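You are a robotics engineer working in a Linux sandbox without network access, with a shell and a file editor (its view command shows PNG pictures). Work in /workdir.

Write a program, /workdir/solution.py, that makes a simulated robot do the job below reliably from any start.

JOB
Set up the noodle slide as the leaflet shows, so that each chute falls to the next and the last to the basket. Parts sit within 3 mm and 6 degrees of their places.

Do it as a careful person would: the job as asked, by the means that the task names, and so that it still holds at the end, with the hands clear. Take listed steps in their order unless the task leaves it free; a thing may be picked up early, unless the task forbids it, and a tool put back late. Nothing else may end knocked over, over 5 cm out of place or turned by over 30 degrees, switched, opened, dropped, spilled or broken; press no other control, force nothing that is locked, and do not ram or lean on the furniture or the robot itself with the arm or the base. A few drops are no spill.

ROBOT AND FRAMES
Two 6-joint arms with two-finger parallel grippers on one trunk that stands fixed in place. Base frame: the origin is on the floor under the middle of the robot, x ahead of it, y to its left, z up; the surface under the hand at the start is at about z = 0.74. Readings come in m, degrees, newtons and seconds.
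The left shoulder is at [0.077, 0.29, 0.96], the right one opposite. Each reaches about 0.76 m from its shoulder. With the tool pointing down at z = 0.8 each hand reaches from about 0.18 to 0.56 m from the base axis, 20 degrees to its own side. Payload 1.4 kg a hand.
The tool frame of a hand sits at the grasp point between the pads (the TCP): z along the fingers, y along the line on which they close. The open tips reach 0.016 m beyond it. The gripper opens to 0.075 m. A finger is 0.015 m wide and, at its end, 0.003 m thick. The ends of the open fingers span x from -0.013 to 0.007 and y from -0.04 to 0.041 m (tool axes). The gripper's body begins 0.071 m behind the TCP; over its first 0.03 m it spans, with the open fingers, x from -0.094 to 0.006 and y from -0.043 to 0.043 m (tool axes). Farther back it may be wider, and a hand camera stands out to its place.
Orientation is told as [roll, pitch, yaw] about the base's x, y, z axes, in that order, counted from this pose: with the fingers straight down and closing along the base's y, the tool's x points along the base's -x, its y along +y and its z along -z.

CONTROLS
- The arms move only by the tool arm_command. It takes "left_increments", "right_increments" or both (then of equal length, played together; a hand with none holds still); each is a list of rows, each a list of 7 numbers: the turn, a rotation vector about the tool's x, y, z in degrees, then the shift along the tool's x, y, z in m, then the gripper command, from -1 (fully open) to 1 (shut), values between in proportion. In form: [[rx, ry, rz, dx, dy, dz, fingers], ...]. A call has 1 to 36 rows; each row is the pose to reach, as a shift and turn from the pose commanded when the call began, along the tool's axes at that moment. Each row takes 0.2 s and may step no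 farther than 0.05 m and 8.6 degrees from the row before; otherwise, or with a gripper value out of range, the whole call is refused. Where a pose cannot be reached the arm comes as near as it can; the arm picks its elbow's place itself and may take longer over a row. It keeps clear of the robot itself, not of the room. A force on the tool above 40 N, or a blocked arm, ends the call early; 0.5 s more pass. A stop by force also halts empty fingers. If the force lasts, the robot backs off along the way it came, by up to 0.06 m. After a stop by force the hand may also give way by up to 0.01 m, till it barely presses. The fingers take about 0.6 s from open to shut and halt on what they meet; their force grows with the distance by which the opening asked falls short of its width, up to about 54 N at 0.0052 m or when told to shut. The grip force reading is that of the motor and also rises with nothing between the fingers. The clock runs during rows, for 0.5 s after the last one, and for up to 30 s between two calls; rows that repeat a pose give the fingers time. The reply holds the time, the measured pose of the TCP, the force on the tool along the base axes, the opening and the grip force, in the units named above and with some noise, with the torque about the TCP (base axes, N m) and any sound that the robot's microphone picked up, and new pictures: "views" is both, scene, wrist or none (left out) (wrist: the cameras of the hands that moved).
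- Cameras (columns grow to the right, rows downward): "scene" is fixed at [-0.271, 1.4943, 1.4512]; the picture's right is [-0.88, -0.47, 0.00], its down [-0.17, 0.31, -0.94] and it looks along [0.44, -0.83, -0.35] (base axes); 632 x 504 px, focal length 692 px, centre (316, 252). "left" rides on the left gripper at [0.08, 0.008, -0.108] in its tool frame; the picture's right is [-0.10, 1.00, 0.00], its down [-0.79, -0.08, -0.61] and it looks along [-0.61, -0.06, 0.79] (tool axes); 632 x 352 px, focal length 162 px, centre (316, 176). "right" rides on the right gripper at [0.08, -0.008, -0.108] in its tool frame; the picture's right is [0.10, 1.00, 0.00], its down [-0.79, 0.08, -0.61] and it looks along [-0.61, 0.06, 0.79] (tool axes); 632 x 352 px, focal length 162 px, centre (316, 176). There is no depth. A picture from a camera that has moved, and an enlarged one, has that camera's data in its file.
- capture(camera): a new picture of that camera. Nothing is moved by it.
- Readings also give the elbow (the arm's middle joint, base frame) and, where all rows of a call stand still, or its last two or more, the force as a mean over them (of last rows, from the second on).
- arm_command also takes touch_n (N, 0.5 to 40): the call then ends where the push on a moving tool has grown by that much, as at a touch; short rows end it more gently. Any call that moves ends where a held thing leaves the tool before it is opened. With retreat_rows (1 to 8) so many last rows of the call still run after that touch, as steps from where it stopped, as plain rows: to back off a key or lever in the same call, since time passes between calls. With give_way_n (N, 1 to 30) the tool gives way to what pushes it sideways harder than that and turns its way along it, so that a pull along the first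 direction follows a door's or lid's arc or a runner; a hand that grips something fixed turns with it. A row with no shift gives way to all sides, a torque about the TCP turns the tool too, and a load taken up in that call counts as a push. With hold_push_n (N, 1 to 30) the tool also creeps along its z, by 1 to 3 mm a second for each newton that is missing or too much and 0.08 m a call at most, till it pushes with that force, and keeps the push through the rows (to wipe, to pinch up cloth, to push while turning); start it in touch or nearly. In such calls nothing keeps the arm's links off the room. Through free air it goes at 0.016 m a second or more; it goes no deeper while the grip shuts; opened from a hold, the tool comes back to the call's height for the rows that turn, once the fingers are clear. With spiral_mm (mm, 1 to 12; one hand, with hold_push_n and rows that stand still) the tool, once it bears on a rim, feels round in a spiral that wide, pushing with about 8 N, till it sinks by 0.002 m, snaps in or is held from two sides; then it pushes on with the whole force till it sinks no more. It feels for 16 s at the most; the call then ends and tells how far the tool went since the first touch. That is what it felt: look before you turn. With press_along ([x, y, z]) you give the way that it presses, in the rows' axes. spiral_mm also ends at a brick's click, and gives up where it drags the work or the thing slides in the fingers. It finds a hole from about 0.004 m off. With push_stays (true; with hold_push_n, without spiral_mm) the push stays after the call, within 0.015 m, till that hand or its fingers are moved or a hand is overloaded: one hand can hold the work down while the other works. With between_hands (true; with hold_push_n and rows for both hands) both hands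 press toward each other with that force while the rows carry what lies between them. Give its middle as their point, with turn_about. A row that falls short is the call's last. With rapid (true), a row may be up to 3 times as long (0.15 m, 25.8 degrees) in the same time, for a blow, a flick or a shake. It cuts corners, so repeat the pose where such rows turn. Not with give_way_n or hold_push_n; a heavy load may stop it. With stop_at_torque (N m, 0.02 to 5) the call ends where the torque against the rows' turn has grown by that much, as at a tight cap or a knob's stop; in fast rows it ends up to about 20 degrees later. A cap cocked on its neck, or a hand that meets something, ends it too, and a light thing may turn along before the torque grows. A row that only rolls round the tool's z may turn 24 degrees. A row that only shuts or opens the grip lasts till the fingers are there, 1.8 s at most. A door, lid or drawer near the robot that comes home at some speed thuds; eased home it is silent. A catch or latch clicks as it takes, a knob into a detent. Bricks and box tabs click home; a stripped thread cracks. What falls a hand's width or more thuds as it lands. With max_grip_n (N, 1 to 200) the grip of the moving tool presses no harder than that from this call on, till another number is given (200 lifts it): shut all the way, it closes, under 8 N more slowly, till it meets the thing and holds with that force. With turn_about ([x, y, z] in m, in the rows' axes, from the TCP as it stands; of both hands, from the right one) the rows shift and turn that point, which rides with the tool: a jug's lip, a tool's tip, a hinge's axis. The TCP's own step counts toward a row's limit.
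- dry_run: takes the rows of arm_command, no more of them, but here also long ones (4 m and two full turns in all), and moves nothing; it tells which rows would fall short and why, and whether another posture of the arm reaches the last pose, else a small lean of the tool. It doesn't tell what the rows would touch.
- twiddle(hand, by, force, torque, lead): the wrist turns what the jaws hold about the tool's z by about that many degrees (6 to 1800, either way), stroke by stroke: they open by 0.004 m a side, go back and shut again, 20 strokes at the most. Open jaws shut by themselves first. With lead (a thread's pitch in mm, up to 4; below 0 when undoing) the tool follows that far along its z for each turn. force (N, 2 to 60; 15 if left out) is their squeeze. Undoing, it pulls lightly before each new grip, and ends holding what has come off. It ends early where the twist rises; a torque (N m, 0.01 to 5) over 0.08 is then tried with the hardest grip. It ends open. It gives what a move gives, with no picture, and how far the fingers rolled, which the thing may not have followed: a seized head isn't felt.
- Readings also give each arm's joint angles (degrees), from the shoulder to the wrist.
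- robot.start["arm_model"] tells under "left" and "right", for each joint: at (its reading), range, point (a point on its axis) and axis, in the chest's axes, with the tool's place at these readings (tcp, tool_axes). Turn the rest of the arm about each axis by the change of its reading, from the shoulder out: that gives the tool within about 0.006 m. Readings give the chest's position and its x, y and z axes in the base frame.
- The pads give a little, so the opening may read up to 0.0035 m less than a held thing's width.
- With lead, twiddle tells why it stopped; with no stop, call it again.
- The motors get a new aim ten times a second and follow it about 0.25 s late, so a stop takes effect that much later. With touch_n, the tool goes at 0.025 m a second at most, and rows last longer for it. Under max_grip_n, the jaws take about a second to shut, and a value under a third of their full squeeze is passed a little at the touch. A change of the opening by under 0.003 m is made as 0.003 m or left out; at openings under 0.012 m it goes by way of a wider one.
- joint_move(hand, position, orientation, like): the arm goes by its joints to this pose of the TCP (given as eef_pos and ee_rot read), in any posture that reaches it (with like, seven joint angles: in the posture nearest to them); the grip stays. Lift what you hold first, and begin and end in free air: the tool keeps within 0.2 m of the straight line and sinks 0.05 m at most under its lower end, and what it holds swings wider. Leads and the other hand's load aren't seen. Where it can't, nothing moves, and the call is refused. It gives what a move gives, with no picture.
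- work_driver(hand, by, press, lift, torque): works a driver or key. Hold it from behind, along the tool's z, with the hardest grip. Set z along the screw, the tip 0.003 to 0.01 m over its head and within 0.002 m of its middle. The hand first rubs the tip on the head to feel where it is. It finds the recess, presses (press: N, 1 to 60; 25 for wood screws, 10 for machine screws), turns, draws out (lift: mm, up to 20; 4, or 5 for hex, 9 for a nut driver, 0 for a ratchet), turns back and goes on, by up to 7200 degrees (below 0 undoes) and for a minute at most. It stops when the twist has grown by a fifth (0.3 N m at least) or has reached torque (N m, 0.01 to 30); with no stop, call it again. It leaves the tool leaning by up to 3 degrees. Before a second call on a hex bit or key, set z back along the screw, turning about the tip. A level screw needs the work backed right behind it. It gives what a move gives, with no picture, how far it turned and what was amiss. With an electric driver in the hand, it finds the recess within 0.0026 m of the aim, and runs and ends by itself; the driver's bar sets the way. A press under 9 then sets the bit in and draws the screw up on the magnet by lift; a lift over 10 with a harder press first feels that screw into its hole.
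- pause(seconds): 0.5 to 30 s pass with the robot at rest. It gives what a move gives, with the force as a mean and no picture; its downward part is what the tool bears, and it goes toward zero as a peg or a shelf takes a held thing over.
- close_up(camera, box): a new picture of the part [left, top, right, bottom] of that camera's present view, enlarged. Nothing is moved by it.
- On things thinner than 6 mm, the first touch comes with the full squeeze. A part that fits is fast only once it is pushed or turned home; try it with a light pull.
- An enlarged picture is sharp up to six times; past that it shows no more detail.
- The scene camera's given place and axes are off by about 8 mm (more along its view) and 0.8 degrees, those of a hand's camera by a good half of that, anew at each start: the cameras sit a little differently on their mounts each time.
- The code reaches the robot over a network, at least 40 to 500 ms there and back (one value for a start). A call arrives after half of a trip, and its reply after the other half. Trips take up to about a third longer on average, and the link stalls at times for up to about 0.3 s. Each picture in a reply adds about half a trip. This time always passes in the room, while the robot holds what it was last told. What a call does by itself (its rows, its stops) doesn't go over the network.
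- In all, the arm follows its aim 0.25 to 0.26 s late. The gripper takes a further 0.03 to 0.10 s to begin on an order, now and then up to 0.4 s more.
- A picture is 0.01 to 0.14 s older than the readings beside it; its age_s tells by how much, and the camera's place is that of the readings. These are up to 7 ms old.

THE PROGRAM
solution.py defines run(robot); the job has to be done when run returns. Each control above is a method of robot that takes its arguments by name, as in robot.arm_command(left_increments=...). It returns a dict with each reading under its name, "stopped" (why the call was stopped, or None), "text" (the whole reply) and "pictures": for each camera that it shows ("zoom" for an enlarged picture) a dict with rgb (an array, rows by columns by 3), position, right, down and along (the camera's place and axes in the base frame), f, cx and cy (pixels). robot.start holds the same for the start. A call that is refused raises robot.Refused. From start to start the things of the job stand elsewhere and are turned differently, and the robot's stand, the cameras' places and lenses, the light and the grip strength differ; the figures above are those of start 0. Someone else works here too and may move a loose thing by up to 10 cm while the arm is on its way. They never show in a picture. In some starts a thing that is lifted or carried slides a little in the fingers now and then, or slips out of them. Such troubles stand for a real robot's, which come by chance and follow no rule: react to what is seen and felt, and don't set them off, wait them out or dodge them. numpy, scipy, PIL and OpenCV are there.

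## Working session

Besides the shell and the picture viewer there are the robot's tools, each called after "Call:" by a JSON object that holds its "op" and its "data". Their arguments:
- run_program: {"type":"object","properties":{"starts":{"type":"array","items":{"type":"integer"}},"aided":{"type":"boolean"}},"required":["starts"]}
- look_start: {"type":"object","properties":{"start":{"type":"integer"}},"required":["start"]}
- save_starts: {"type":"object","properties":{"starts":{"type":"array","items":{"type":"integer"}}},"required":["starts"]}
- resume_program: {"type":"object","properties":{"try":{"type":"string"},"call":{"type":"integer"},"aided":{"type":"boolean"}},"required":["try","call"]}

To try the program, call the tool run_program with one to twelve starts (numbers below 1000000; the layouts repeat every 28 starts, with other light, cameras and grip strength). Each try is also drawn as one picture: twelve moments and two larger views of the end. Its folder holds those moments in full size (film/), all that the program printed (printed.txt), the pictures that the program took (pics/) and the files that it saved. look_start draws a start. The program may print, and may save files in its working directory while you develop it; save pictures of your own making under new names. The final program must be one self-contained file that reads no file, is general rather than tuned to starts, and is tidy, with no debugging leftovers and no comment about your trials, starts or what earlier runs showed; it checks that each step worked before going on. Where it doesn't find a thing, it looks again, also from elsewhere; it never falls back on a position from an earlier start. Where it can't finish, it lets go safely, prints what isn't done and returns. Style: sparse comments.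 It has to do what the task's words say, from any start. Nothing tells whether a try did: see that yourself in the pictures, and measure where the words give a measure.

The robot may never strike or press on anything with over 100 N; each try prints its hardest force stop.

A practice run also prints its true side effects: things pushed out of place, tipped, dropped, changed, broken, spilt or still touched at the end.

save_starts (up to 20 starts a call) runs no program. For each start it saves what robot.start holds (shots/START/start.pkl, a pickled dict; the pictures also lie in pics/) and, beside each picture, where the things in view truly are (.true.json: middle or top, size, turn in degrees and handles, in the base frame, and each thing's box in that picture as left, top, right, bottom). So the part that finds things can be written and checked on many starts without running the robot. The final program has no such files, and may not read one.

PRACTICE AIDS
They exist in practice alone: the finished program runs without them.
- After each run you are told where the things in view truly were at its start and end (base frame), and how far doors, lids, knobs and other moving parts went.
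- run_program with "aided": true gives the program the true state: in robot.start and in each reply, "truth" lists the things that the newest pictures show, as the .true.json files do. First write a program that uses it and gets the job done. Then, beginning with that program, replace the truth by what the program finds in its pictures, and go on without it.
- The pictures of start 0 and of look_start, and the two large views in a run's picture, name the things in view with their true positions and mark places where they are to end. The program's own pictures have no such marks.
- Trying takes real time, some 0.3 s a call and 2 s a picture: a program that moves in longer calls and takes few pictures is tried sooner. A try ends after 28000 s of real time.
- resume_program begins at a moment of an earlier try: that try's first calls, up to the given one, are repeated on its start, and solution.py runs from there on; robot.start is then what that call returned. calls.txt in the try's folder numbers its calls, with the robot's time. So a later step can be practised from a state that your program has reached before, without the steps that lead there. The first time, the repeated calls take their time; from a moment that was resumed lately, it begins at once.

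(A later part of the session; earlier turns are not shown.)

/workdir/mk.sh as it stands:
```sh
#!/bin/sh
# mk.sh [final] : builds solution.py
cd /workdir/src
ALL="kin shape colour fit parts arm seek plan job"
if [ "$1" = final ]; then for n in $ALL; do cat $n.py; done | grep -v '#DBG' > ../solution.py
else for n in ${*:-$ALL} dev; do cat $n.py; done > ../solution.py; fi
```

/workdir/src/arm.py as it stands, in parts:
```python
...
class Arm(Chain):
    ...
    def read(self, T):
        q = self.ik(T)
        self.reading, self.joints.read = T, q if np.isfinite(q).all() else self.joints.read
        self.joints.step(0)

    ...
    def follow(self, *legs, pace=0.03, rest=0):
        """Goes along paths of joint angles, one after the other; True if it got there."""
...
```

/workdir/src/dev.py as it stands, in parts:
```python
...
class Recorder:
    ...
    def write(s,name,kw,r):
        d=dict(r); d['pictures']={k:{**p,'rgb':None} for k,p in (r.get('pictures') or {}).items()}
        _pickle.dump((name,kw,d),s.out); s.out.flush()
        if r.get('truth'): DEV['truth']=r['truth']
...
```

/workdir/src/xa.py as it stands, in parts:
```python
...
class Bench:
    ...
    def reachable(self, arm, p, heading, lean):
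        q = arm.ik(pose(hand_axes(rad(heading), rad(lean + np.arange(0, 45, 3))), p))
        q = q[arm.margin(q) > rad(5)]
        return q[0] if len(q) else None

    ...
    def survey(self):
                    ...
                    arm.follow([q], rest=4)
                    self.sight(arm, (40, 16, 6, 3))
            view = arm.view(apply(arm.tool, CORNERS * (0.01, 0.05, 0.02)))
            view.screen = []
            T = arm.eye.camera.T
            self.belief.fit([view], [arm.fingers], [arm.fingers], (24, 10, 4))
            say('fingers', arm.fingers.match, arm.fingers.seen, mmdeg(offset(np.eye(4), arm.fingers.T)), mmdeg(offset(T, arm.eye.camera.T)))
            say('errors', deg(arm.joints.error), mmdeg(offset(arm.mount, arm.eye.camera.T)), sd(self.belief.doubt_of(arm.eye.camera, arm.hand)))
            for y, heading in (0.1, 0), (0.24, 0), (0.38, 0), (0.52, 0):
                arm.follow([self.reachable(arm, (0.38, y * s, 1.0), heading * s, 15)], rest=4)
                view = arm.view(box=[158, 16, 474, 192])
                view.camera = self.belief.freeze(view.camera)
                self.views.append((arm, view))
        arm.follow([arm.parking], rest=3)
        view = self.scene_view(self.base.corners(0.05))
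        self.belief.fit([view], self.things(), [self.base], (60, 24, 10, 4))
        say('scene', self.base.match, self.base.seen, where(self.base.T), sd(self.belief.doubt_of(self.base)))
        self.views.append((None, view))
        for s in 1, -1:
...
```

View /workdir/tmp/a.png

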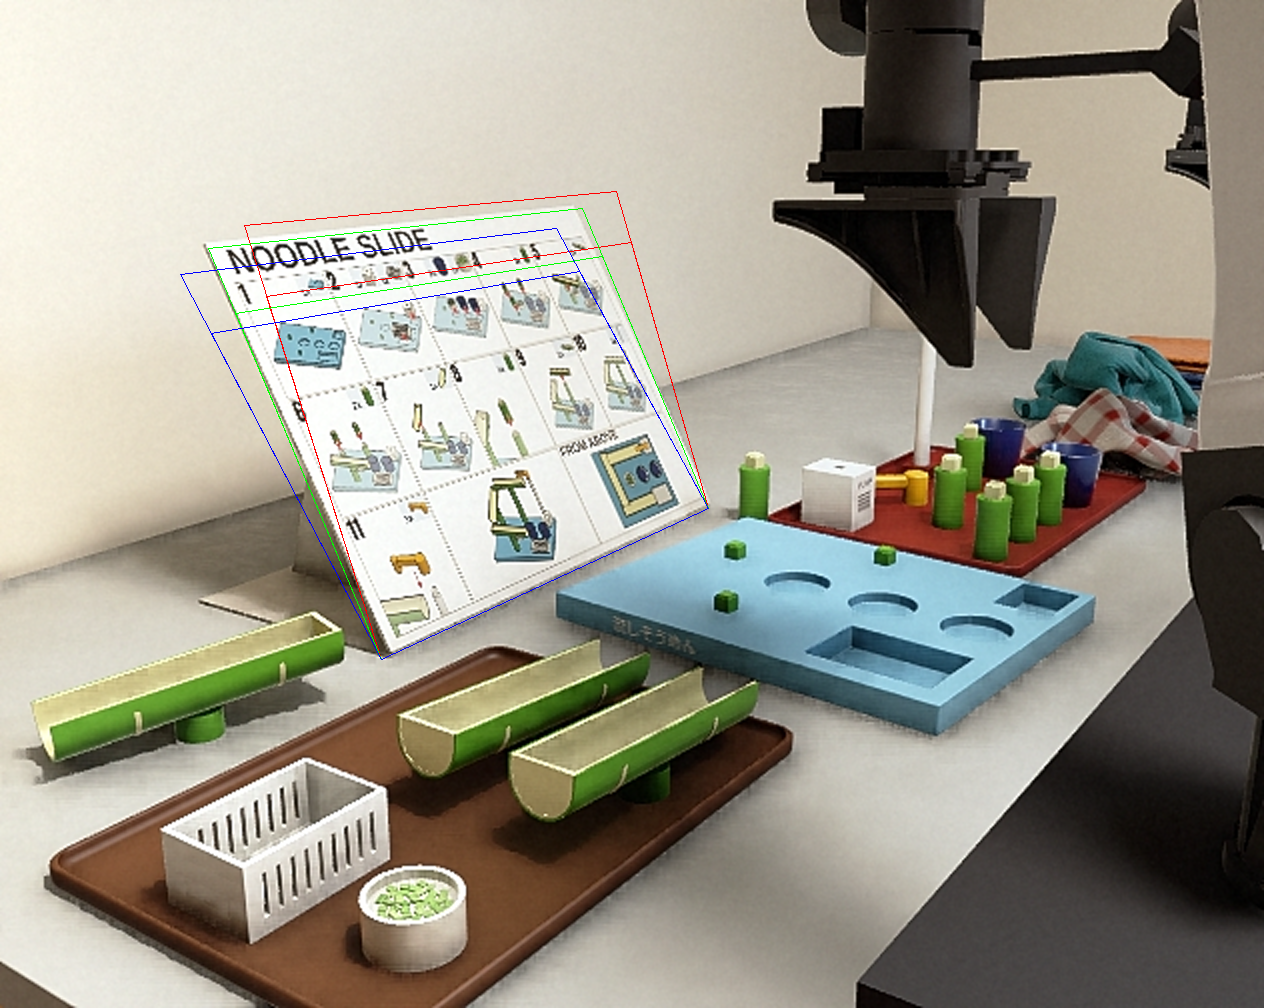

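```bash
cd /workdir && ls old old/src1; for r in 009 010 011 013; do echo == $r; ls runs/${r}_start*/ | tr '\n' ' '; echo; done; tail -n 60 runs/013_start0/*.txt | cut -c1-200 | tail -n 70
```

```text
old:
src1

old/src1:
arm.py
colour.py
fit.py
kin.py
parts.py
shape.py
x1.py
x2.py
x3.py
x4.py
x5.py
x6.py
x_basic.py
xs.py
== 009
calls.txt film film.png log.pkl log.txt pics printed.txt solution.py 
== 010
calls.txt film film.png log.pkl log.txt pics printed.txt solution.py 
== 011
calls.txt film film.png log.pkl log.txt pics printed.txt solution.py 
== 013
calls.txt film film.png log.txt pics printed.txt solution.py 
64 290.5 s arm_command
65 298.4 s arm_command
66 303.0 s arm_command
67 305.3 s arm_command
68 309.1 s arm_command
69 310.4 s arm_command
70 316.6 s arm_command
71 322.8 s arm_command
72 330.7 s arm_command
73 335.3 s arm_command
74 337.6 s arm_command
75 341.4 s arm_command
76 342.7 s arm_command
77 348.9 s arm_command
78 355.1 s arm_command
79 363.0 s arm_command
80 367.6 s arm_command
81 369.8 s arm_command
82 373.7 s arm_command
83 374.9 s arm_command
84 381.2 s arm_command
85 387.4 s arm_command
86 395.2 s arm_command
87 399.9 s arm_command
88 402.1 s arm_command
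89 406.0 s arm_command
90 407.2 s arm_command
91 413.4 s arm_command
92 419.7 s arm_command
93 427.5 s arm_command
94 432.1 s arm_command
95 434.4 s arm_command
96 438.2 s arm_command
97 439.5 s arm_command
98 445.8 s arm_command
99 452.0 s arm_command
100 459.8 s arm_command
101 464.5 s arm_command
102 466.7 s arm_command
103 470.6 s arm_command
104 471.8 s arm_command
105 478.1 s arm_command
106 484.4 s arm_command
107 492.2 s arm_command
108 496.9 s arm_command
109 499.1 s arm_command
110 503.0 s arm_command
111 504.2 s arm_command
112 510.5 s arm_command
113 516.7 s arm_command
114 524.6 s arm_command
115 529.2 s arm_command

==> runs/013_start0/log.txt <==
('a', 'desc2') mean [-1.35 -1.25  2.79 -0.02 -0.42  0.05  0.56 -0.09 -0.06] sd [0.48 0.27 0.46 0.03 0.14 0.29 0.22 0.17 0.21]
('a', 'desc10') mean [-1.4  -1.03  2.4   0.01 -0.36  0.02  0.53 -0.09 -0.08] sd [0.45 0.29 0.43 0.06 0.17 0.29 0.26 0.18 0.21]
('a', 'more3') mean [-0.99 -0.68 -0.1  -0.   -0.16  0.27  0.02 -0.09 -0.06] sd [0.29 0.42 0.4  0.03 0.13 0.3  0.24 0.15 0.21]
('a', 'fast4') mean [-0.64 -0.37 -0.35  0.   -0.11  0.27 -0.11 -0.06 -0.  ] sd [0.97 0.69 0.86 0.06 0.06 0.25 0.09 0.06 0.06]
('a', 'fast2.5') mean [ 0.03  0.1   0.35  0.   -0.07  0.07 -0.07  0.01  0.07] sd [0.83 0.5  0.89 0.04 0.04 0.23 0.08 0.07 0.08]
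('a', 'slow') mean [-0.79 -0.44 -0.62  0.   -0.08  0.26 -0.07 -0.08  0.  ] sd [0.79 0.65 0.92 0.04 0.04 0.18 0.09 0.06 0.08]
('a', 'dithdesc') mean [ 0.05  0.41  0.81  0.01 -0.06 -0.06  0.03 -0.05  0.02] sd [1.19 1.04 1.28 0.05 0.11 0.31 0.16 0.05 0.04]
('b', 'desc2') mean [-1.94 -1.72 -0.83 -0.01 -0.17  0.19  0.57  0.13  0.06] sd [0.44 0.45 2.45 0.05 0.24 0.41 0.32 0.15 0.19]
('b', 'desc10') mean [-1.68 -1.37 -0.34  0.01 -0.04 -0.15  0.76  0.12  0.06] sd [0.19 0.57 1.52 0.05 0.14 0.14 0.12 0.17 0.2 ]
('b', 'more3') mean [-1.88 -1.41 -3.64  0.02 -0.08  0.64  0.04  0.13  0.06] sd [0.5  0.35 1.61 0.04 0.16 0.21 0.15 0.15 0.18]
('b', 'fast4') mean [-0.53 -0.58 -0.44  0.   -0.07  0.14  0.08  0.07 -0.07] sd [1.09 0.49 1.91 0.04 0.14 0.36 0.18 0.07 0.05]
('b', 'fast2.5') mean [-1.   -0.71 -1.4   0.02 -0.01  0.14  0.2   0.09 -0.  ] sd [0.87 0.59 1.75 0.03 0.11 0.36 0.2  0.04 0.05]
('b', 'slow') mean [-0.74 -0.6  -0.95  0.   -0.02  0.12  0.16  0.03 -0.03] sd [0.54 0.44 0.96 0.02 0.09 0.21 0.16 0.04 0.09]
('b', 'dithdesc') mean [-0.48 -0.23  0.29  0.02 -0.07  0.01  0.15  0.07  0.  ] sd [1.1  0.77 2.14 0.03 0.08 0.36 0.12 0.04 0.08]

==> runs/013_start0/printed.txt <==
```

```bash
cd /workdir && cat old/src1/x4.py | head -120; tail -n 45 runs/011_start0/log.txt | cut -c1-220
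```

```text
def run(robot):
    x=X(robot); A=x.arms[1]
    try: go(x,A,robot)
    finally: pickle.dump(x.log,open('log.pkl','wb'))
def go(x,A,robot):
    x.park(x.arms[0]); x.calibrate(A)
    S=post_shape(); posts=[Body(upright(*t['centre'][:2],TRAY,rad(t['yaw'])),None,S) for t in x.things('post piece')]
    post=min(posts,key=lambda b:norm(b.T[:2,3]-[0.43,-0.1]))
    G=pose(hand_axes(rad(10),rad(20)),post.T[:3,3]+[0,0,0.036])
    A.opening=0.05
    x.go(A,moved(G,[0,0,0.1])); x.go(A,G@shift(0,0,-0.05),True,rest=4)
    pic=A.picture(x.corners(post,0.015)); cam=Body(A.tool@A.mount,x.cal.camera_doubt(A)); post.doubt=spread([.01,.01,.001],[.3,.3,10]); T0=cam.T; P0=post.T
    fit([View(pic,cam,A.grey)],posts+[x.hand(A)],[post],(30,12,5,3)); post.T=T0@inv(cam.T)@post.T
    x.p('post',post.match,mmdeg(offset(P0,post.T))); x.log.append(('pre',pic,T0,post.T,A.width))
    G=pose(hand_axes(rad(10),rad(20)),post.T[:3,3]+[0,0,0.036])
    x.go(A,G,True,rest=2); x.servo(A,G,0.001); x.grip(A,0); x.p('width',A.width,A.reply['right_grasp_force'])
    held=inv(A.tool)@post.T
    x.go(A,moved(G,[0,0,0.09]),True,rest=4)
    def inhand(held,target=None):
        cam=Body(A.tool@A.mount,x.cal.camera_doubt(A) if target is not None else None); b=Body(inv(A.mount)@held,spread(.002,3),S,cam); h=Body(inv(A.mount),None,finger_shape(A.width*1000),cam)
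        pts=x.corners(b,0.004)
        if target is not None: pts=np.r_[pts,apply(target,[(0.02,0.02,0),(-0.02,-0.02,0),(0.02,-0.02,0),(-0.02,0.02,0)])]
        pic=A.picture(pts); T0=cam.T=A.tool@A.mount; v=View(pic,cam,A.grey); x.base.doubt=spread([.003,.003,1e-5],[.001,.001,1]); B0=x.base.T
        d=fit([v],[b,h,x.base],[b]+([x.base] if target is not None else []),(20,10,5,3))
        new=A.mount@b.T; B=T0@inv(cam.T)@x.base.T; x.base.T=B0
        tr=x.things('post piece',A.shot['truth']); tr=max(tr,key=lambda t:t['centre'][2])
        x.p('inhand',round(b.match,2),round(x.base.match,2),mmdeg(offset(held,new)),mmdeg(np.sqrt(np.diag(d[b]))),'base',mmdeg(offset(B0,B)),'est',1000*apply(A.tool@new,[0,0,0.031]),deg(yaw_of(A.tool@new)),deg(tilt_of(A.tool@new)),'true',tr['centre'],tr['yaw'],tr['tilt'])
        x.log.append(('hand',pic,T0,A.tool@new,A.width,B))
        return new,B
    held,_=inhand(held)
    slot=shift(-0.035,-0.07,0.022)
    for n,(dx,dy,dyaw) in enumerate(((0,0,0),(1.5,0,0),(0,2.5,0),(0,0,7),(-3.5,0,0),(0,0,0))):
        x.p('--- try',dx,dy,dyaw)
        goal=x.base.T@slot; x.go(A,moved(goal,[0,0,0.035])@inv(held),n>0,rest=4)
        held,B=inhand(held,goal); goal=B@slot
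        goal=moved(goal,[dx/1000,dy/1000,0])@upright(0,0,0,rad(dyaw))
        T=moved(goal,[0,0,0.016])@inv(held); x.go(A,T,True,rest=2); x.servo(A,T,dither=n%2==0)
        a0=A.aim; f0=A.force
        for k in range(1,12):
            A.send([moved(a0,[0,0,-0.003*k])]*2)
            o=offset(B@slot,A.tool@held); x.p(k*3,mmdeg(o),A.force)
            if A.force[2]-f0[2]>22 or A.reply['stopped']: break
        held,_=inhand(held,x.base.T@slot)
        if n==5: break
        for k in (0.005,0.010,0.015,0.02,0.03):
            A.send([moved(A.aim,[0,0,0.005])]*2); x.p('up',mmdeg(offset(B@slot,A.tool@held)),A.force)
    x.grip(A,0.05); x.go(A,A.tool@shift(0,0,-0.07),True,rest=2,views='both')
24 [ 2.7 -0.7 -5.9 -0.3 -0.2  6.9] [-0.8 -0.5  1.9]
27 [ 2.5 -1.1 -9.  -0.5 -0.4  6.9] [-3.7 -3.9  0.7]
30 [  2.5  -0.1 -11.9  -0.4  -0.4   6.8] [-3.6 -2.8  1.6]
33 [  2.1   0.5 -12.8  -0.3  -0.2   6.8] [0.1 0.3 2.9]
inhand 0.2 0.86 [ 0.5 -0.9 -0.5 -2.7 -1.  -1.2] [0.3 1.1 0.3 0.8 0.4 2. ] base [-0.2  1.6  2.7 -0.2 -0.   0. ] est [436.74  62.61 783.8 ] -85.75898618694931 3.18500715725244 true [0.444, 0.069, 0.788] -77.0 92
up [  2.3  -0.2 -12.6  -2.8  -1.4   5.6] [0.8 0.1 1. ]
up [  1.7  -0.8 -11.2  -2.9  -1.3   5.7] [ 1.9  0.8 -2.2]
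up [ 1.8  0.1 -7.1 -2.9 -1.4  5.7] [ 0.2  0.1 -2.6]
up [ 2.5 -0.6 -2.4 -2.8 -1.4  5.6] [ 1.9  1.1 -2.4]
up [ 1.7  0.4  3.9 -2.7 -1.2  5.7] [ 5.8  4.4 -1.3]
--- try -3.5 0 0
inhand 0.23 0.93 [ 0.  -1.8  0.3 -0.9  0.2 -1.5] [0.4 0.4 0.3 0.4 0.5 2.1] base [-2.4  0.5  4.1  0.2  0.2  0. ] est [428.81  62.39 823.93] -92.45430068489433 1.661626994739662 true [0.439, 0.066, 0.827] -83.0 90
servo True [3.7, 0.9, 0.9, 1.3, 1.0, 1.0, 1.6]
3 [ 1.6 -2.9 15.1  0.1 -0.2 -0.2] [-0.4  0.5  2.4]
6 [ 1.6 -2.7 11.6 -0.  -0.2 -0.2] [1.  0.4 0.8]
9 [ 1.  -2.3  9.2  0.1 -0.2 -0.2] [-1.  -0.3  1.8]
12 [ 1.1 -1.7  6.5  0.1 -0.2 -0.3] [ 0.2 -0.6  1.7]
15 [ 0.9 -1.6  3.3  0.1 -0.2 -0.2] [0.4 0.2 2.2]
18 [ 0.8 -1.9 -0.2  0.1 -0.2 -0.2] [-2.1 -1.4  0.6]
21 [ 0.7 -2.2 -2.6  0.1 -0.2 -0.2] [-0.4 -0.2  2.2]
24 [ 1.  -2.5 -5.2  0.1 -0.2 -0.2] [-1.1  0.3  1.2]
27 [ 0.9 -2.4 -8.6  0.1 -0.2 -0.2] [0.7 0.  2. ]
30 [  0.7  -2.9 -12.6   0.1  -0.2  -0.1] [ 0.1 -0.1  1. ]
33 [  1.1  -3.3 -14.   -0.   -0.3  -0.1] [0.7 1.7 5.8]
inhand 0.2 0.93 [ 0.  -1.1  0.  -1.4  0.1 -1.9] [0.4 1.2 0.3 0.8 0.5 1.9] base [-1.1  0.3  2.8 -0.1 -0.1  0.2] est [429.73  65.32 783.16] -93.29889033383989 1.226384754441883 true [0.44, 0.07, 0.788] -82.0 88
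up [  0.9  -4.1 -13.1  -1.3  -0.   -2.1] [-2.9 -3.3  0.5]
up [  0.5  -3.4 -11.6  -1.3   0.1  -2.1] [-0.5  0.1 -2.2]
up [ 0.6 -3.1 -7.  -1.2 -0.  -2.1] [-0.4 -0.4 -2.5]
up [ 0.3 -2.7 -2.5 -1.2 -0.  -2.1] [-0.3  1.  -2.2]
up [ 0.3 -3.5  2.6 -1.2 -0.  -2.1] [ 0.7  0.  -2.7]
--- try 0 0 0
inhand 0.25 0.92 [ 0.1 -2.3  0.2 -2.1 -0.   0.6] [0.4 0.4 0.3 0.5 0.5 2.3] base [-0.5  2.1  4.2  0.1  0.2 -0.1] est [431.38  63.24 822.54] -91.08146301937813 2.4225344761788867 true [0.441, 0.069, 0.826] -80.0 87
servo False [4.9, 0.3]
3 [-1.2  1.5 16.2  0.3  0.6 -0.1] [3.4 1.6 0.2]
6 [-1.8  2.2 15.2  0.5  0.8 -0.1] [1.6 1.7 1.4]
9 [-1.5  1.3 12.7  0.5  0.7 -0. ] [1.3 0.7 2. ]
12 [-2.2  1.5 10.7  0.5  0.8  0. ] [-1.  -1.6  0.6]
15 [-2.7  1.9  7.8  0.6  0.8  0. ] [ 0.3 -1.3  1.2]
18 [-2.1  2.   4.8  0.6  0.8 -0.1] [-3.1 -2.8  0.7]
21 [-2.4  2.5  2.8  0.7  0.9 -0.1] [ 0.  -0.6  0.4]
24 [-2.8  2.6 -0.3  0.7  0.9 -0. ] [-0.2 -0.3  0.9]
27 [-2.8  1.6 -3.3  0.6  0.8  0. ] [-4.  -4.6  1.7]
30 [-2.9  2.1 -6.3  0.6  0.8 -0.1] [0.4 0.5 1.4]
33 [-2.9  2.7 -9.4  0.7  0.8 -0.1] [1.2 0.7 1. ]
inhand 0.18 0.9 [-0.2 -0.2 -0.9 -5.9 -0.6 -0.2] [0.4 1.3 0.2 0.8 0.4 2.1] base [-1.8  1.1  3.3  0.   0.  -0. ] est [440.32  66.77 786.39] -91.63676234109676 5.17309000060013 true [0.448, 0.071, 0.792] -81.0 84
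```

```bash
cd /workdir
cd src && python3 - <<'E'
import re
s=open('xa.py').read()
s=s.replace("""            for y, heading in (0.1, 0), (0.24, 0), (0.38, 0), (0.52, 0):
                arm.follow([self.reachable(arm, (0.38, y * s, 1.0), heading * s, 15)], rest=4)
                view = arm.view(box=[158, 16, 474, 192])""","""            for x, y in (0.34, 0.06), (0.47, 0.15), (0.34, 0.26), (0.5, 0.33), (0.34, 0.42), (0.47, 0.51):
                arm.follow([self.reachable(arm, (x, y * s, 1.01), 0, 15)], rest=4)
                view = arm.view(box=[140, 0, 492, 196])""")
open('xa.py','w').write(s)
E
cd .. && ./mk.sh kin shape colour fit parts arm xa
```

```text
(no output)
```

Call:
{"op": "run_program", "data": {"starts": [0,2,5,7,10,13], "aided": true}}

```text
start 0: the program ran to its end; ended at 105 s after 53 calls; force stops 0; side effects: none; picture: runs/016_start0/film.png
truly, at the start (base frame, m): noodle slide base middle [0.499, 0.03, 0.757], turned -91.0 degrees; post piece middle [0.439, -0.18, 0.776], turned -90.0 degrees; bamboo chute middle [0.458, 0.307, 0.77], turned -92.0 degrees; post piece middle [0.577, -0.424, 0.776], turned -47.0 degrees; post piece middle [0.439, -0.24, 0.776], turned -90.0 degrees; bamboo chute middle [0.532, 0.304, 0.77], turned -92.0 degrees; post piece middle [0.503, -0.171, 0.776], turned 114.0 degrees; post piece middle [0.439, -0.3, 0.776], turned -90.0 degrees; post piece middle [0.514, -0.267, 0.776], turned -131.0 degrees; bamboo chute middle [0.689, 0.356, 0.765], turned -10.0 degrees; dipping cup middle [0.445, -0.37, 0.77], turned -90.0 degrees; dipping cup middle [0.507, -0.432, 0.77], turned -90.0 degrees; noodle basket middle [0.554, 0.471, 0.764], turned -92.0 degrees; spring onion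 dish middle [0.469, 0.474, 0.757], turned -92.0 degrees; water pump middle [0.583, -0.19, 0.77], turned -90.0 degrees; riser pipe middle [0.592, -0.375, 0.848], turned -90.0 degrees
truly, at the end (base frame, m): noodle slide base middle [0.499, 0.03, 0.757], turned -91.0 degrees; post piece middle [0.439, -0.18, 0.776], turned -90.0 degrees; bamboo chute middle [0.458, 0.307, 0.77], turned -92.0 degrees; post piece middle [0.577, -0.424, 0.776], turned -47.0 degrees; post piece middle [0.439, -0.24, 0.776], turned -90.0 degrees; bamboo chute middle [0.532, 0.304, 0.77], turned -92.0 degrees; post piece middle [0.503, -0.171, 0.776], turned 114.0 degrees; post piece middle [0.439, -0.3, 0.776], turned -90.0 degrees; post piece middle [0.514, -0.267, 0.776], turned -131.0 degrees; bamboo chute middle [0.689, 0.356, 0.765], turned -10.0 degrees; dipping cup middle [0.445, -0.37, 0.77], turned -90.0 degrees; dipping cup middle [0.507, -0.432, 0.77], turned -90.0 degrees; noodle basket middle [0.554, 0.471, 0.764], turned -92.0 degrees; spring onion dish middle [0.469, 0.474, 0.757], turned -92.0 degrees; water pump middle [0.583, -0.19, 0.77], turned -90.0 degrees; riser pipe middle [0.592, -0.375, 0.848], turned -90.0 degrees

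start 2: the program ran to its end; ended at 105 s after 53 calls; force stops 0; side effects: none; picture: runs/016_start2/film.png
truly, at the start (base frame, m): noodle slide base middle [0.494, 0.001, 0.757], turned -172.0 degrees; post piece middle [0.439, -0.23, 0.776], turned -90.0 degrees; bamboo chute middle [0.443, 0.256, 0.77], turned -90.0 degrees; post piece middle [0.508, -0.405, 0.776], turned -175.0 degrees; post piece middle [0.439, -0.29, 0.776], turned -90.0 degrees; bamboo chute middle [0.517, 0.256, 0.77], turned -90.0 degrees; post piece middle [0.614, -0.353, 0.776], turned -91.0 degrees; post piece middle [0.439, -0.35, 0.776], turned -90.0 degrees; post piece middle [0.503, -0.35, 0.776], turned -90.0 degrees; bamboo chute middle [0.591, 0.256, 0.77], turned -90.0 degrees; dipping cup middle [0.445, -0.42, 0.77], turned -90.0 degrees; dipping cup middle [0.507, -0.482, 0.77], turned -90.0 degrees; noodle basket middle [0.532, 0.423, 0.764], turned -90.0 degrees; spring onion dish middle [0.447, 0.423, 0.757], turned -90.0 degrees; water pump middle [0.554, -0.243, 0.77], turned 93.0 degrees; riser pipe middle [0.592, -0.425, 0.848], turned -90.0 degrees
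truly, at the end (base frame, m): noodle slide base middle [0.494, 0.001, 0.757], turned -172.0 degrees; post piece middle [0.439, -0.23, 0.776], turned -90.0 degrees; bamboo chute middle [0.443, 0.256, 0.77], turned -90.0 degrees; post piece middle [0.508, -0.405, 0.776], turned -175.0 degrees; post piece middle [0.439, -0.29, 0.776], turned -90.0 degrees; bamboo chute middle [0.517, 0.256, 0.77], turned -90.0 degrees; post piece middle [0.614, -0.353, 0.776], turned -91.0 degrees; post piece middle [0.439, -0.35, 0.776], turned -90.0 degrees; post piece middle [0.503, -0.35, 0.776], turned -90.0 degrees; bamboo chute middle [0.591, 0.256, 0.77], turned -90.0 degrees; dipping cup middle [0.445, -0.42, 0.77], turned -90.0 degrees; dipping cup middle [0.507, -0.482, 0.77], turned -90.0 degrees; noodle basket middle [0.532, 0.423, 0.764], turned -90.0 degrees; spring onion dish middle [0.447, 0.423, 0.757], turned -90.0 degrees; water pump middle [0.554, -0.243, 0.77], turned 93.0 degrees; riser pipe middle [0.592, -0.425, 0.848], turned -90.0 degrees

start 5: the program ran to its end; ended at 88 s after 53 calls; force stops 0; side effects: none; picture: runs/016_start5/film.png
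truly, at the start (base frame, m): noodle slide base middle [0.494, 0.039, 0.757], turned -90.0 degrees; post piece middle [0.439, -0.18, 0.776], turned -90.0 degrees; bamboo chute middle [0.443, 0.306, 0.77], turned -90.0 degrees; post piece middle [0.529, -0.19, 0.776], turned -177.0 degrees; post piece middle [0.439, -0.24, 0.776], turned -90.0 degrees; bamboo chute middle [0.517, 0.306, 0.77], turned -90.0 degrees; post piece middle [0.493, -0.246, 0.776], turned -169.0 degrees; post piece middle [0.439, -0.3, 0.776], turned -90.0 degrees; post piece middle [0.503, -0.3, 0.776], turned -90.0 degrees; bamboo chute middle [0.596, 0.378, 0.77], turned 92.0 degrees; dipping cup middle [0.445, -0.37, 0.77], turned -90.0 degrees; dipping cup middle [0.507, -0.432, 0.77], turned -90.0 degrees; noodle basket middle [0.532, 0.473, 0.764], turned -90.0 degrees; spring onion dish middle [0.447, 0.473, 0.757], turned -90.0 degrees; water pump middle [0.594, -0.208, 0.77], turned -76.0 degrees; riser pipe middle [0.592, -0.375, 0.848], turned -90.0 degrees
truly, at the end (base frame, m): noodle slide base middle [0.494, 0.039, 0.757], turned -90.0 degrees; post piece middle [0.439, -0.18, 0.776], turned -90.0 degrees; bamboo chute middle [0.443, 0.306, 0.77], turned -90.0 degrees; post piece middle [0.529, -0.19, 0.776], turned -177.0 degrees; post piece middle [0.439, -0.24, 0.776], turned -90.0 degrees; bamboo chute middle [0.517, 0.306, 0.77], turned -90.0 degrees; post piece middle [0.493, -0.246, 0.776], turned -169.0 degrees; post piece middle [0.439, -0.3, 0.776], turned -90.0 degrees; post piece middle [0.503, -0.3, 0.776], turned -90.0 degrees; bamboo chute middle [0.596, 0.378, 0.77], turned 92.0 degrees; dipping cup middle [0.445, -0.37, 0.77], turned -90.0 degrees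; dipping cup middle [0.507, -0.432, 0.77], turned -90.0 degrees; noodle basket middle [0.532, 0.473, 0.764], turned -90.0 degrees; spring onion dish middle [0.447, 0.473, 0.757], turned -90.0 degrees; water pump middle [0.594, -0.208, 0.77], turned -76.0 degrees; riser pipe middle [0.592, -0.375, 0.848], turned -90.0 degrees

start 7: the program ran to its end; ended at 102 s after 53 calls; force stops 0; side effects: none; picture: runs/016_start7/film.png
truly, at the start (base frame, m): noodle slide base middle [0.433, -0.079, 0.757], turned 176.0 degrees; post piece middle [0.384, -0.272, 0.776], turned -92.0 degrees; bamboo chute middle [0.393, 0.206, 0.77], turned -90.0 degrees; post piece middle [0.597, -0.262, 0.771], turned 77.0 degrees; post piece middle [0.382, -0.332, 0.776], turned -92.0 degrees; bamboo chute middle [0.467, 0.206, 0.77], turned -90.0 degrees; post piece middle [0.446, -0.334, 0.776], turned -92.0 degrees; post piece middle [0.38, -0.392, 0.776], turned -92.0 degrees; post piece middle [0.476, -0.454, 0.776], turned 16.0 degrees; bamboo chute middle [0.651, 0.288, 0.765], turned 72.0 degrees; dipping cup middle [0.384, -0.462, 0.77], turned -92.0 degrees; dipping cup middle [0.475, -0.522, 0.77], turned -20.0 degrees; noodle basket middle [0.482, 0.373, 0.764], turned -90.0 degrees; spring onion dish middle [0.397, 0.373, 0.757], turned -90.0 degrees; water pump middle [0.528, -0.287, 0.77], turned -92.0 degrees; riser pipe middle [0.531, -0.472, 0.848], turned -92.0 degrees
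truly, at the end (base frame, m): noodle slide base middle [0.433, -0.079, 0.757], turned 176.0 degrees; post piece middle [0.384, -0.272, 0.776], turned -92.0 degrees; bamboo chute middle [0.393, 0.206, 0.77], turned -90.0 degrees; post piece middle [0.597, -0.262, 0.771], turned 77.0 degrees; post piece middle [0.382, -0.332, 0.776], turned -92.0 degrees; bamboo chute middle [0.467, 0.206, 0.77], turned -90.0 degrees; post piece middle [0.446, -0.334, 0.776], turned -92.0 degrees; post piece middle [0.38, -0.392, 0.776], turned -92.0 degrees; post piece middle [0.476, -0.454, 0.776], turned 16.0 degrees; bamboo chute middle [0.651, 0.288, 0.765], turned 72.0 degrees; dipping cup middle [0.384, -0.462, 0.77], turned -92.0 degrees; dipping cup middle [0.475, -0.522, 0.77], turned -20.0 degrees; noodle basket middle [0.482, 0.373, 0.764], turned -90.0 degrees; spring onion dish middle [0.397, 0.373, 0.757], turned -90.0 degrees; water pump middle [0.528, -0.287, 0.77], turned -92.0 degrees; riser pipe middle [0.531, -0.472, 0.848], turned -92.0 degrees

start 10: the program ran to its end; ended at 87 s after 53 calls; force stops 0; side effects: none; picture: runs/016_start10/film.png
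truly, at the start (base frame, m): noodle slide base middle [0.528, 0.023, 0.757], turned -90.0 degrees; post piece middle [0.439, -0.18, 0.776], turned -90.0 degrees; bamboo chute middle [0.43, 0.303, 0.77], turned -94.0 degrees; post piece middle [0.52, -0.227, 0.776], turned -145.0 degrees; post piece middle [0.439, -0.24, 0.776], turned -90.0 degrees; bamboo chute middle [0.504, 0.299, 0.77], turned -94.0 degrees; post piece middle [0.648, -0.193, 0.771], turned 11.0 degrees; post piece middle [0.439, -0.3, 0.776], turned -90.0 degrees; post piece middle [0.544, -0.282, 0.776], turned -157.0 degrees; bamboo chute middle [0.655, 0.344, 0.766], turned -143.0 degrees; dipping cup middle [0.445, -0.37, 0.77], turned -90.0 degrees; dipping cup middle [0.507, -0.432, 0.77], turned -90.0 degrees; noodle basket middle [0.529, 0.465, 0.764], turned -94.0 degrees; spring onion dish middle [0.444, 0.47, 0.757], turned -94.0 degrees; water pump middle [0.583, -0.19, 0.77], turned -90.0 degrees; riser pipe middle [0.592, -0.375, 0.848], turned -90.0 degrees
truly, at the end (base frame, m): noodle slide base middle [0.528, 0.023, 0.757], turned -90.0 degrees; post piece middle [0.439, -0.18, 0.776], turned -90.0 degrees; bamboo chute middle [0.43, 0.303, 0.77], turned -94.0 degrees; post piece middle [0.52, -0.227, 0.776], turned -145.0 degrees; post piece middle [0.439, -0.24, 0.776], turned -90.0 degrees; bamboo chute middle [0.504, 0.299, 0.77], turned -94.0 degrees; post piece middle [0.648, -0.193, 0.771], turned 11.0 degrees; post piece middle [0.439, -0.3, 0.776], turned -90.0 degrees; post piece middle [0.544, -0.282, 0.776], turned -157.0 degrees; bamboo chute middle [0.655, 0.344, 0.766], turned -143.0 degrees; dipping cup middle [0.445, -0.37, 0.77], turned -90.0 degrees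; dipping cup middle [0.507, -0.432, 0.77], turned -90.0 degrees; noodle basket middle [0.529, 0.465, 0.764], turned -94.0 degrees; spring onion dish middle [0.444, 0.47, 0.757], turned -94.0 degrees; water pump middle [0.583, -0.19, 0.77], turned -90.0 degrees; riser pipe middle [0.592, -0.375, 0.848], turned -90.0 degrees

start 13: the program ran to its end; ended at 107 s after 53 calls; force stops 0; side effects: none; picture: runs/016_start13/film.png
truly, at the start (base frame, m): noodle slide base middle [0.505, -0.014, 0.757], turned -90.0 degrees; post piece middle [0.439, -0.23, 0.776], turned -90.0 degrees; bamboo chute middle [0.443, 0.256, 0.77], turned -90.0 degrees; post piece middle [0.582, -0.487, 0.776], turned -49.0 degrees; post piece middle [0.439, -0.29, 0.776], turned -90.0 degrees; bamboo chute middle [0.517, 0.256, 0.77], turned -90.0 degrees; post piece middle [0.491, -0.36, 0.776], turned 37.0 degrees; post piece middle [0.439, -0.35, 0.776], turned -90.0 degrees; post piece middle [0.542, -0.384, 0.776], turned 142.0 degrees; bamboo chute middle [0.684, 0.348, 0.758], turned -58.0 degrees; dipping cup middle [0.445, -0.42, 0.77], turned -90.0 degrees; dipping cup middle [0.507, -0.482, 0.77], turned -90.0 degrees; noodle basket middle [0.532, 0.423, 0.764], turned -90.0 degrees; spring onion dish middle [0.447, 0.423, 0.757], turned -90.0 degrees; water pump middle [0.523, -0.232, 0.77], turned 13.0 degrees; riser pipe middle [0.592, -0.425, 0.848], turned -90.0 degrees
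truly, at the end (base frame, m): noodle slide base middle [0.505, -0.014, 0.757], turned -90.0 degrees; post piece middle [0.439, -0.23, 0.776], turned -90.0 degrees; bamboo chute middle [0.443, 0.256, 0.77], turned -90.0 degrees; post piece middle [0.582, -0.487, 0.776], turned -49.0 degrees; post piece middle [0.439, -0.29, 0.776], turned -90.0 degrees; bamboo chute middle [0.517, 0.256, 0.77], turned -90.0 degrees; post piece middle [0.491, -0.36, 0.776], turned 37.0 degrees; post piece middle [0.439, -0.35, 0.776], turned -90.0 degrees; post piece middle [0.542, -0.384, 0.776], turned 142.0 degrees; bamboo chute middle [0.684, 0.348, 0.758], turned -58.0 degrees; dipping cup middle [0.445, -0.42, 0.77], turned -90.0 degrees; dipping cup middle [0.507, -0.482, 0.77], turned -90.0 degrees; noodle basket middle [0.532, 0.423, 0.764], turned -90.0 degrees; spring onion dish middle [0.447, 0.423, 0.757], turned -90.0 degrees; water pump middle [0.523, -0.232, 0.77], turned 13.0 degrees; riser pipe middle [0.592, -0.425, 0.848], turned -90.0 degrees
```

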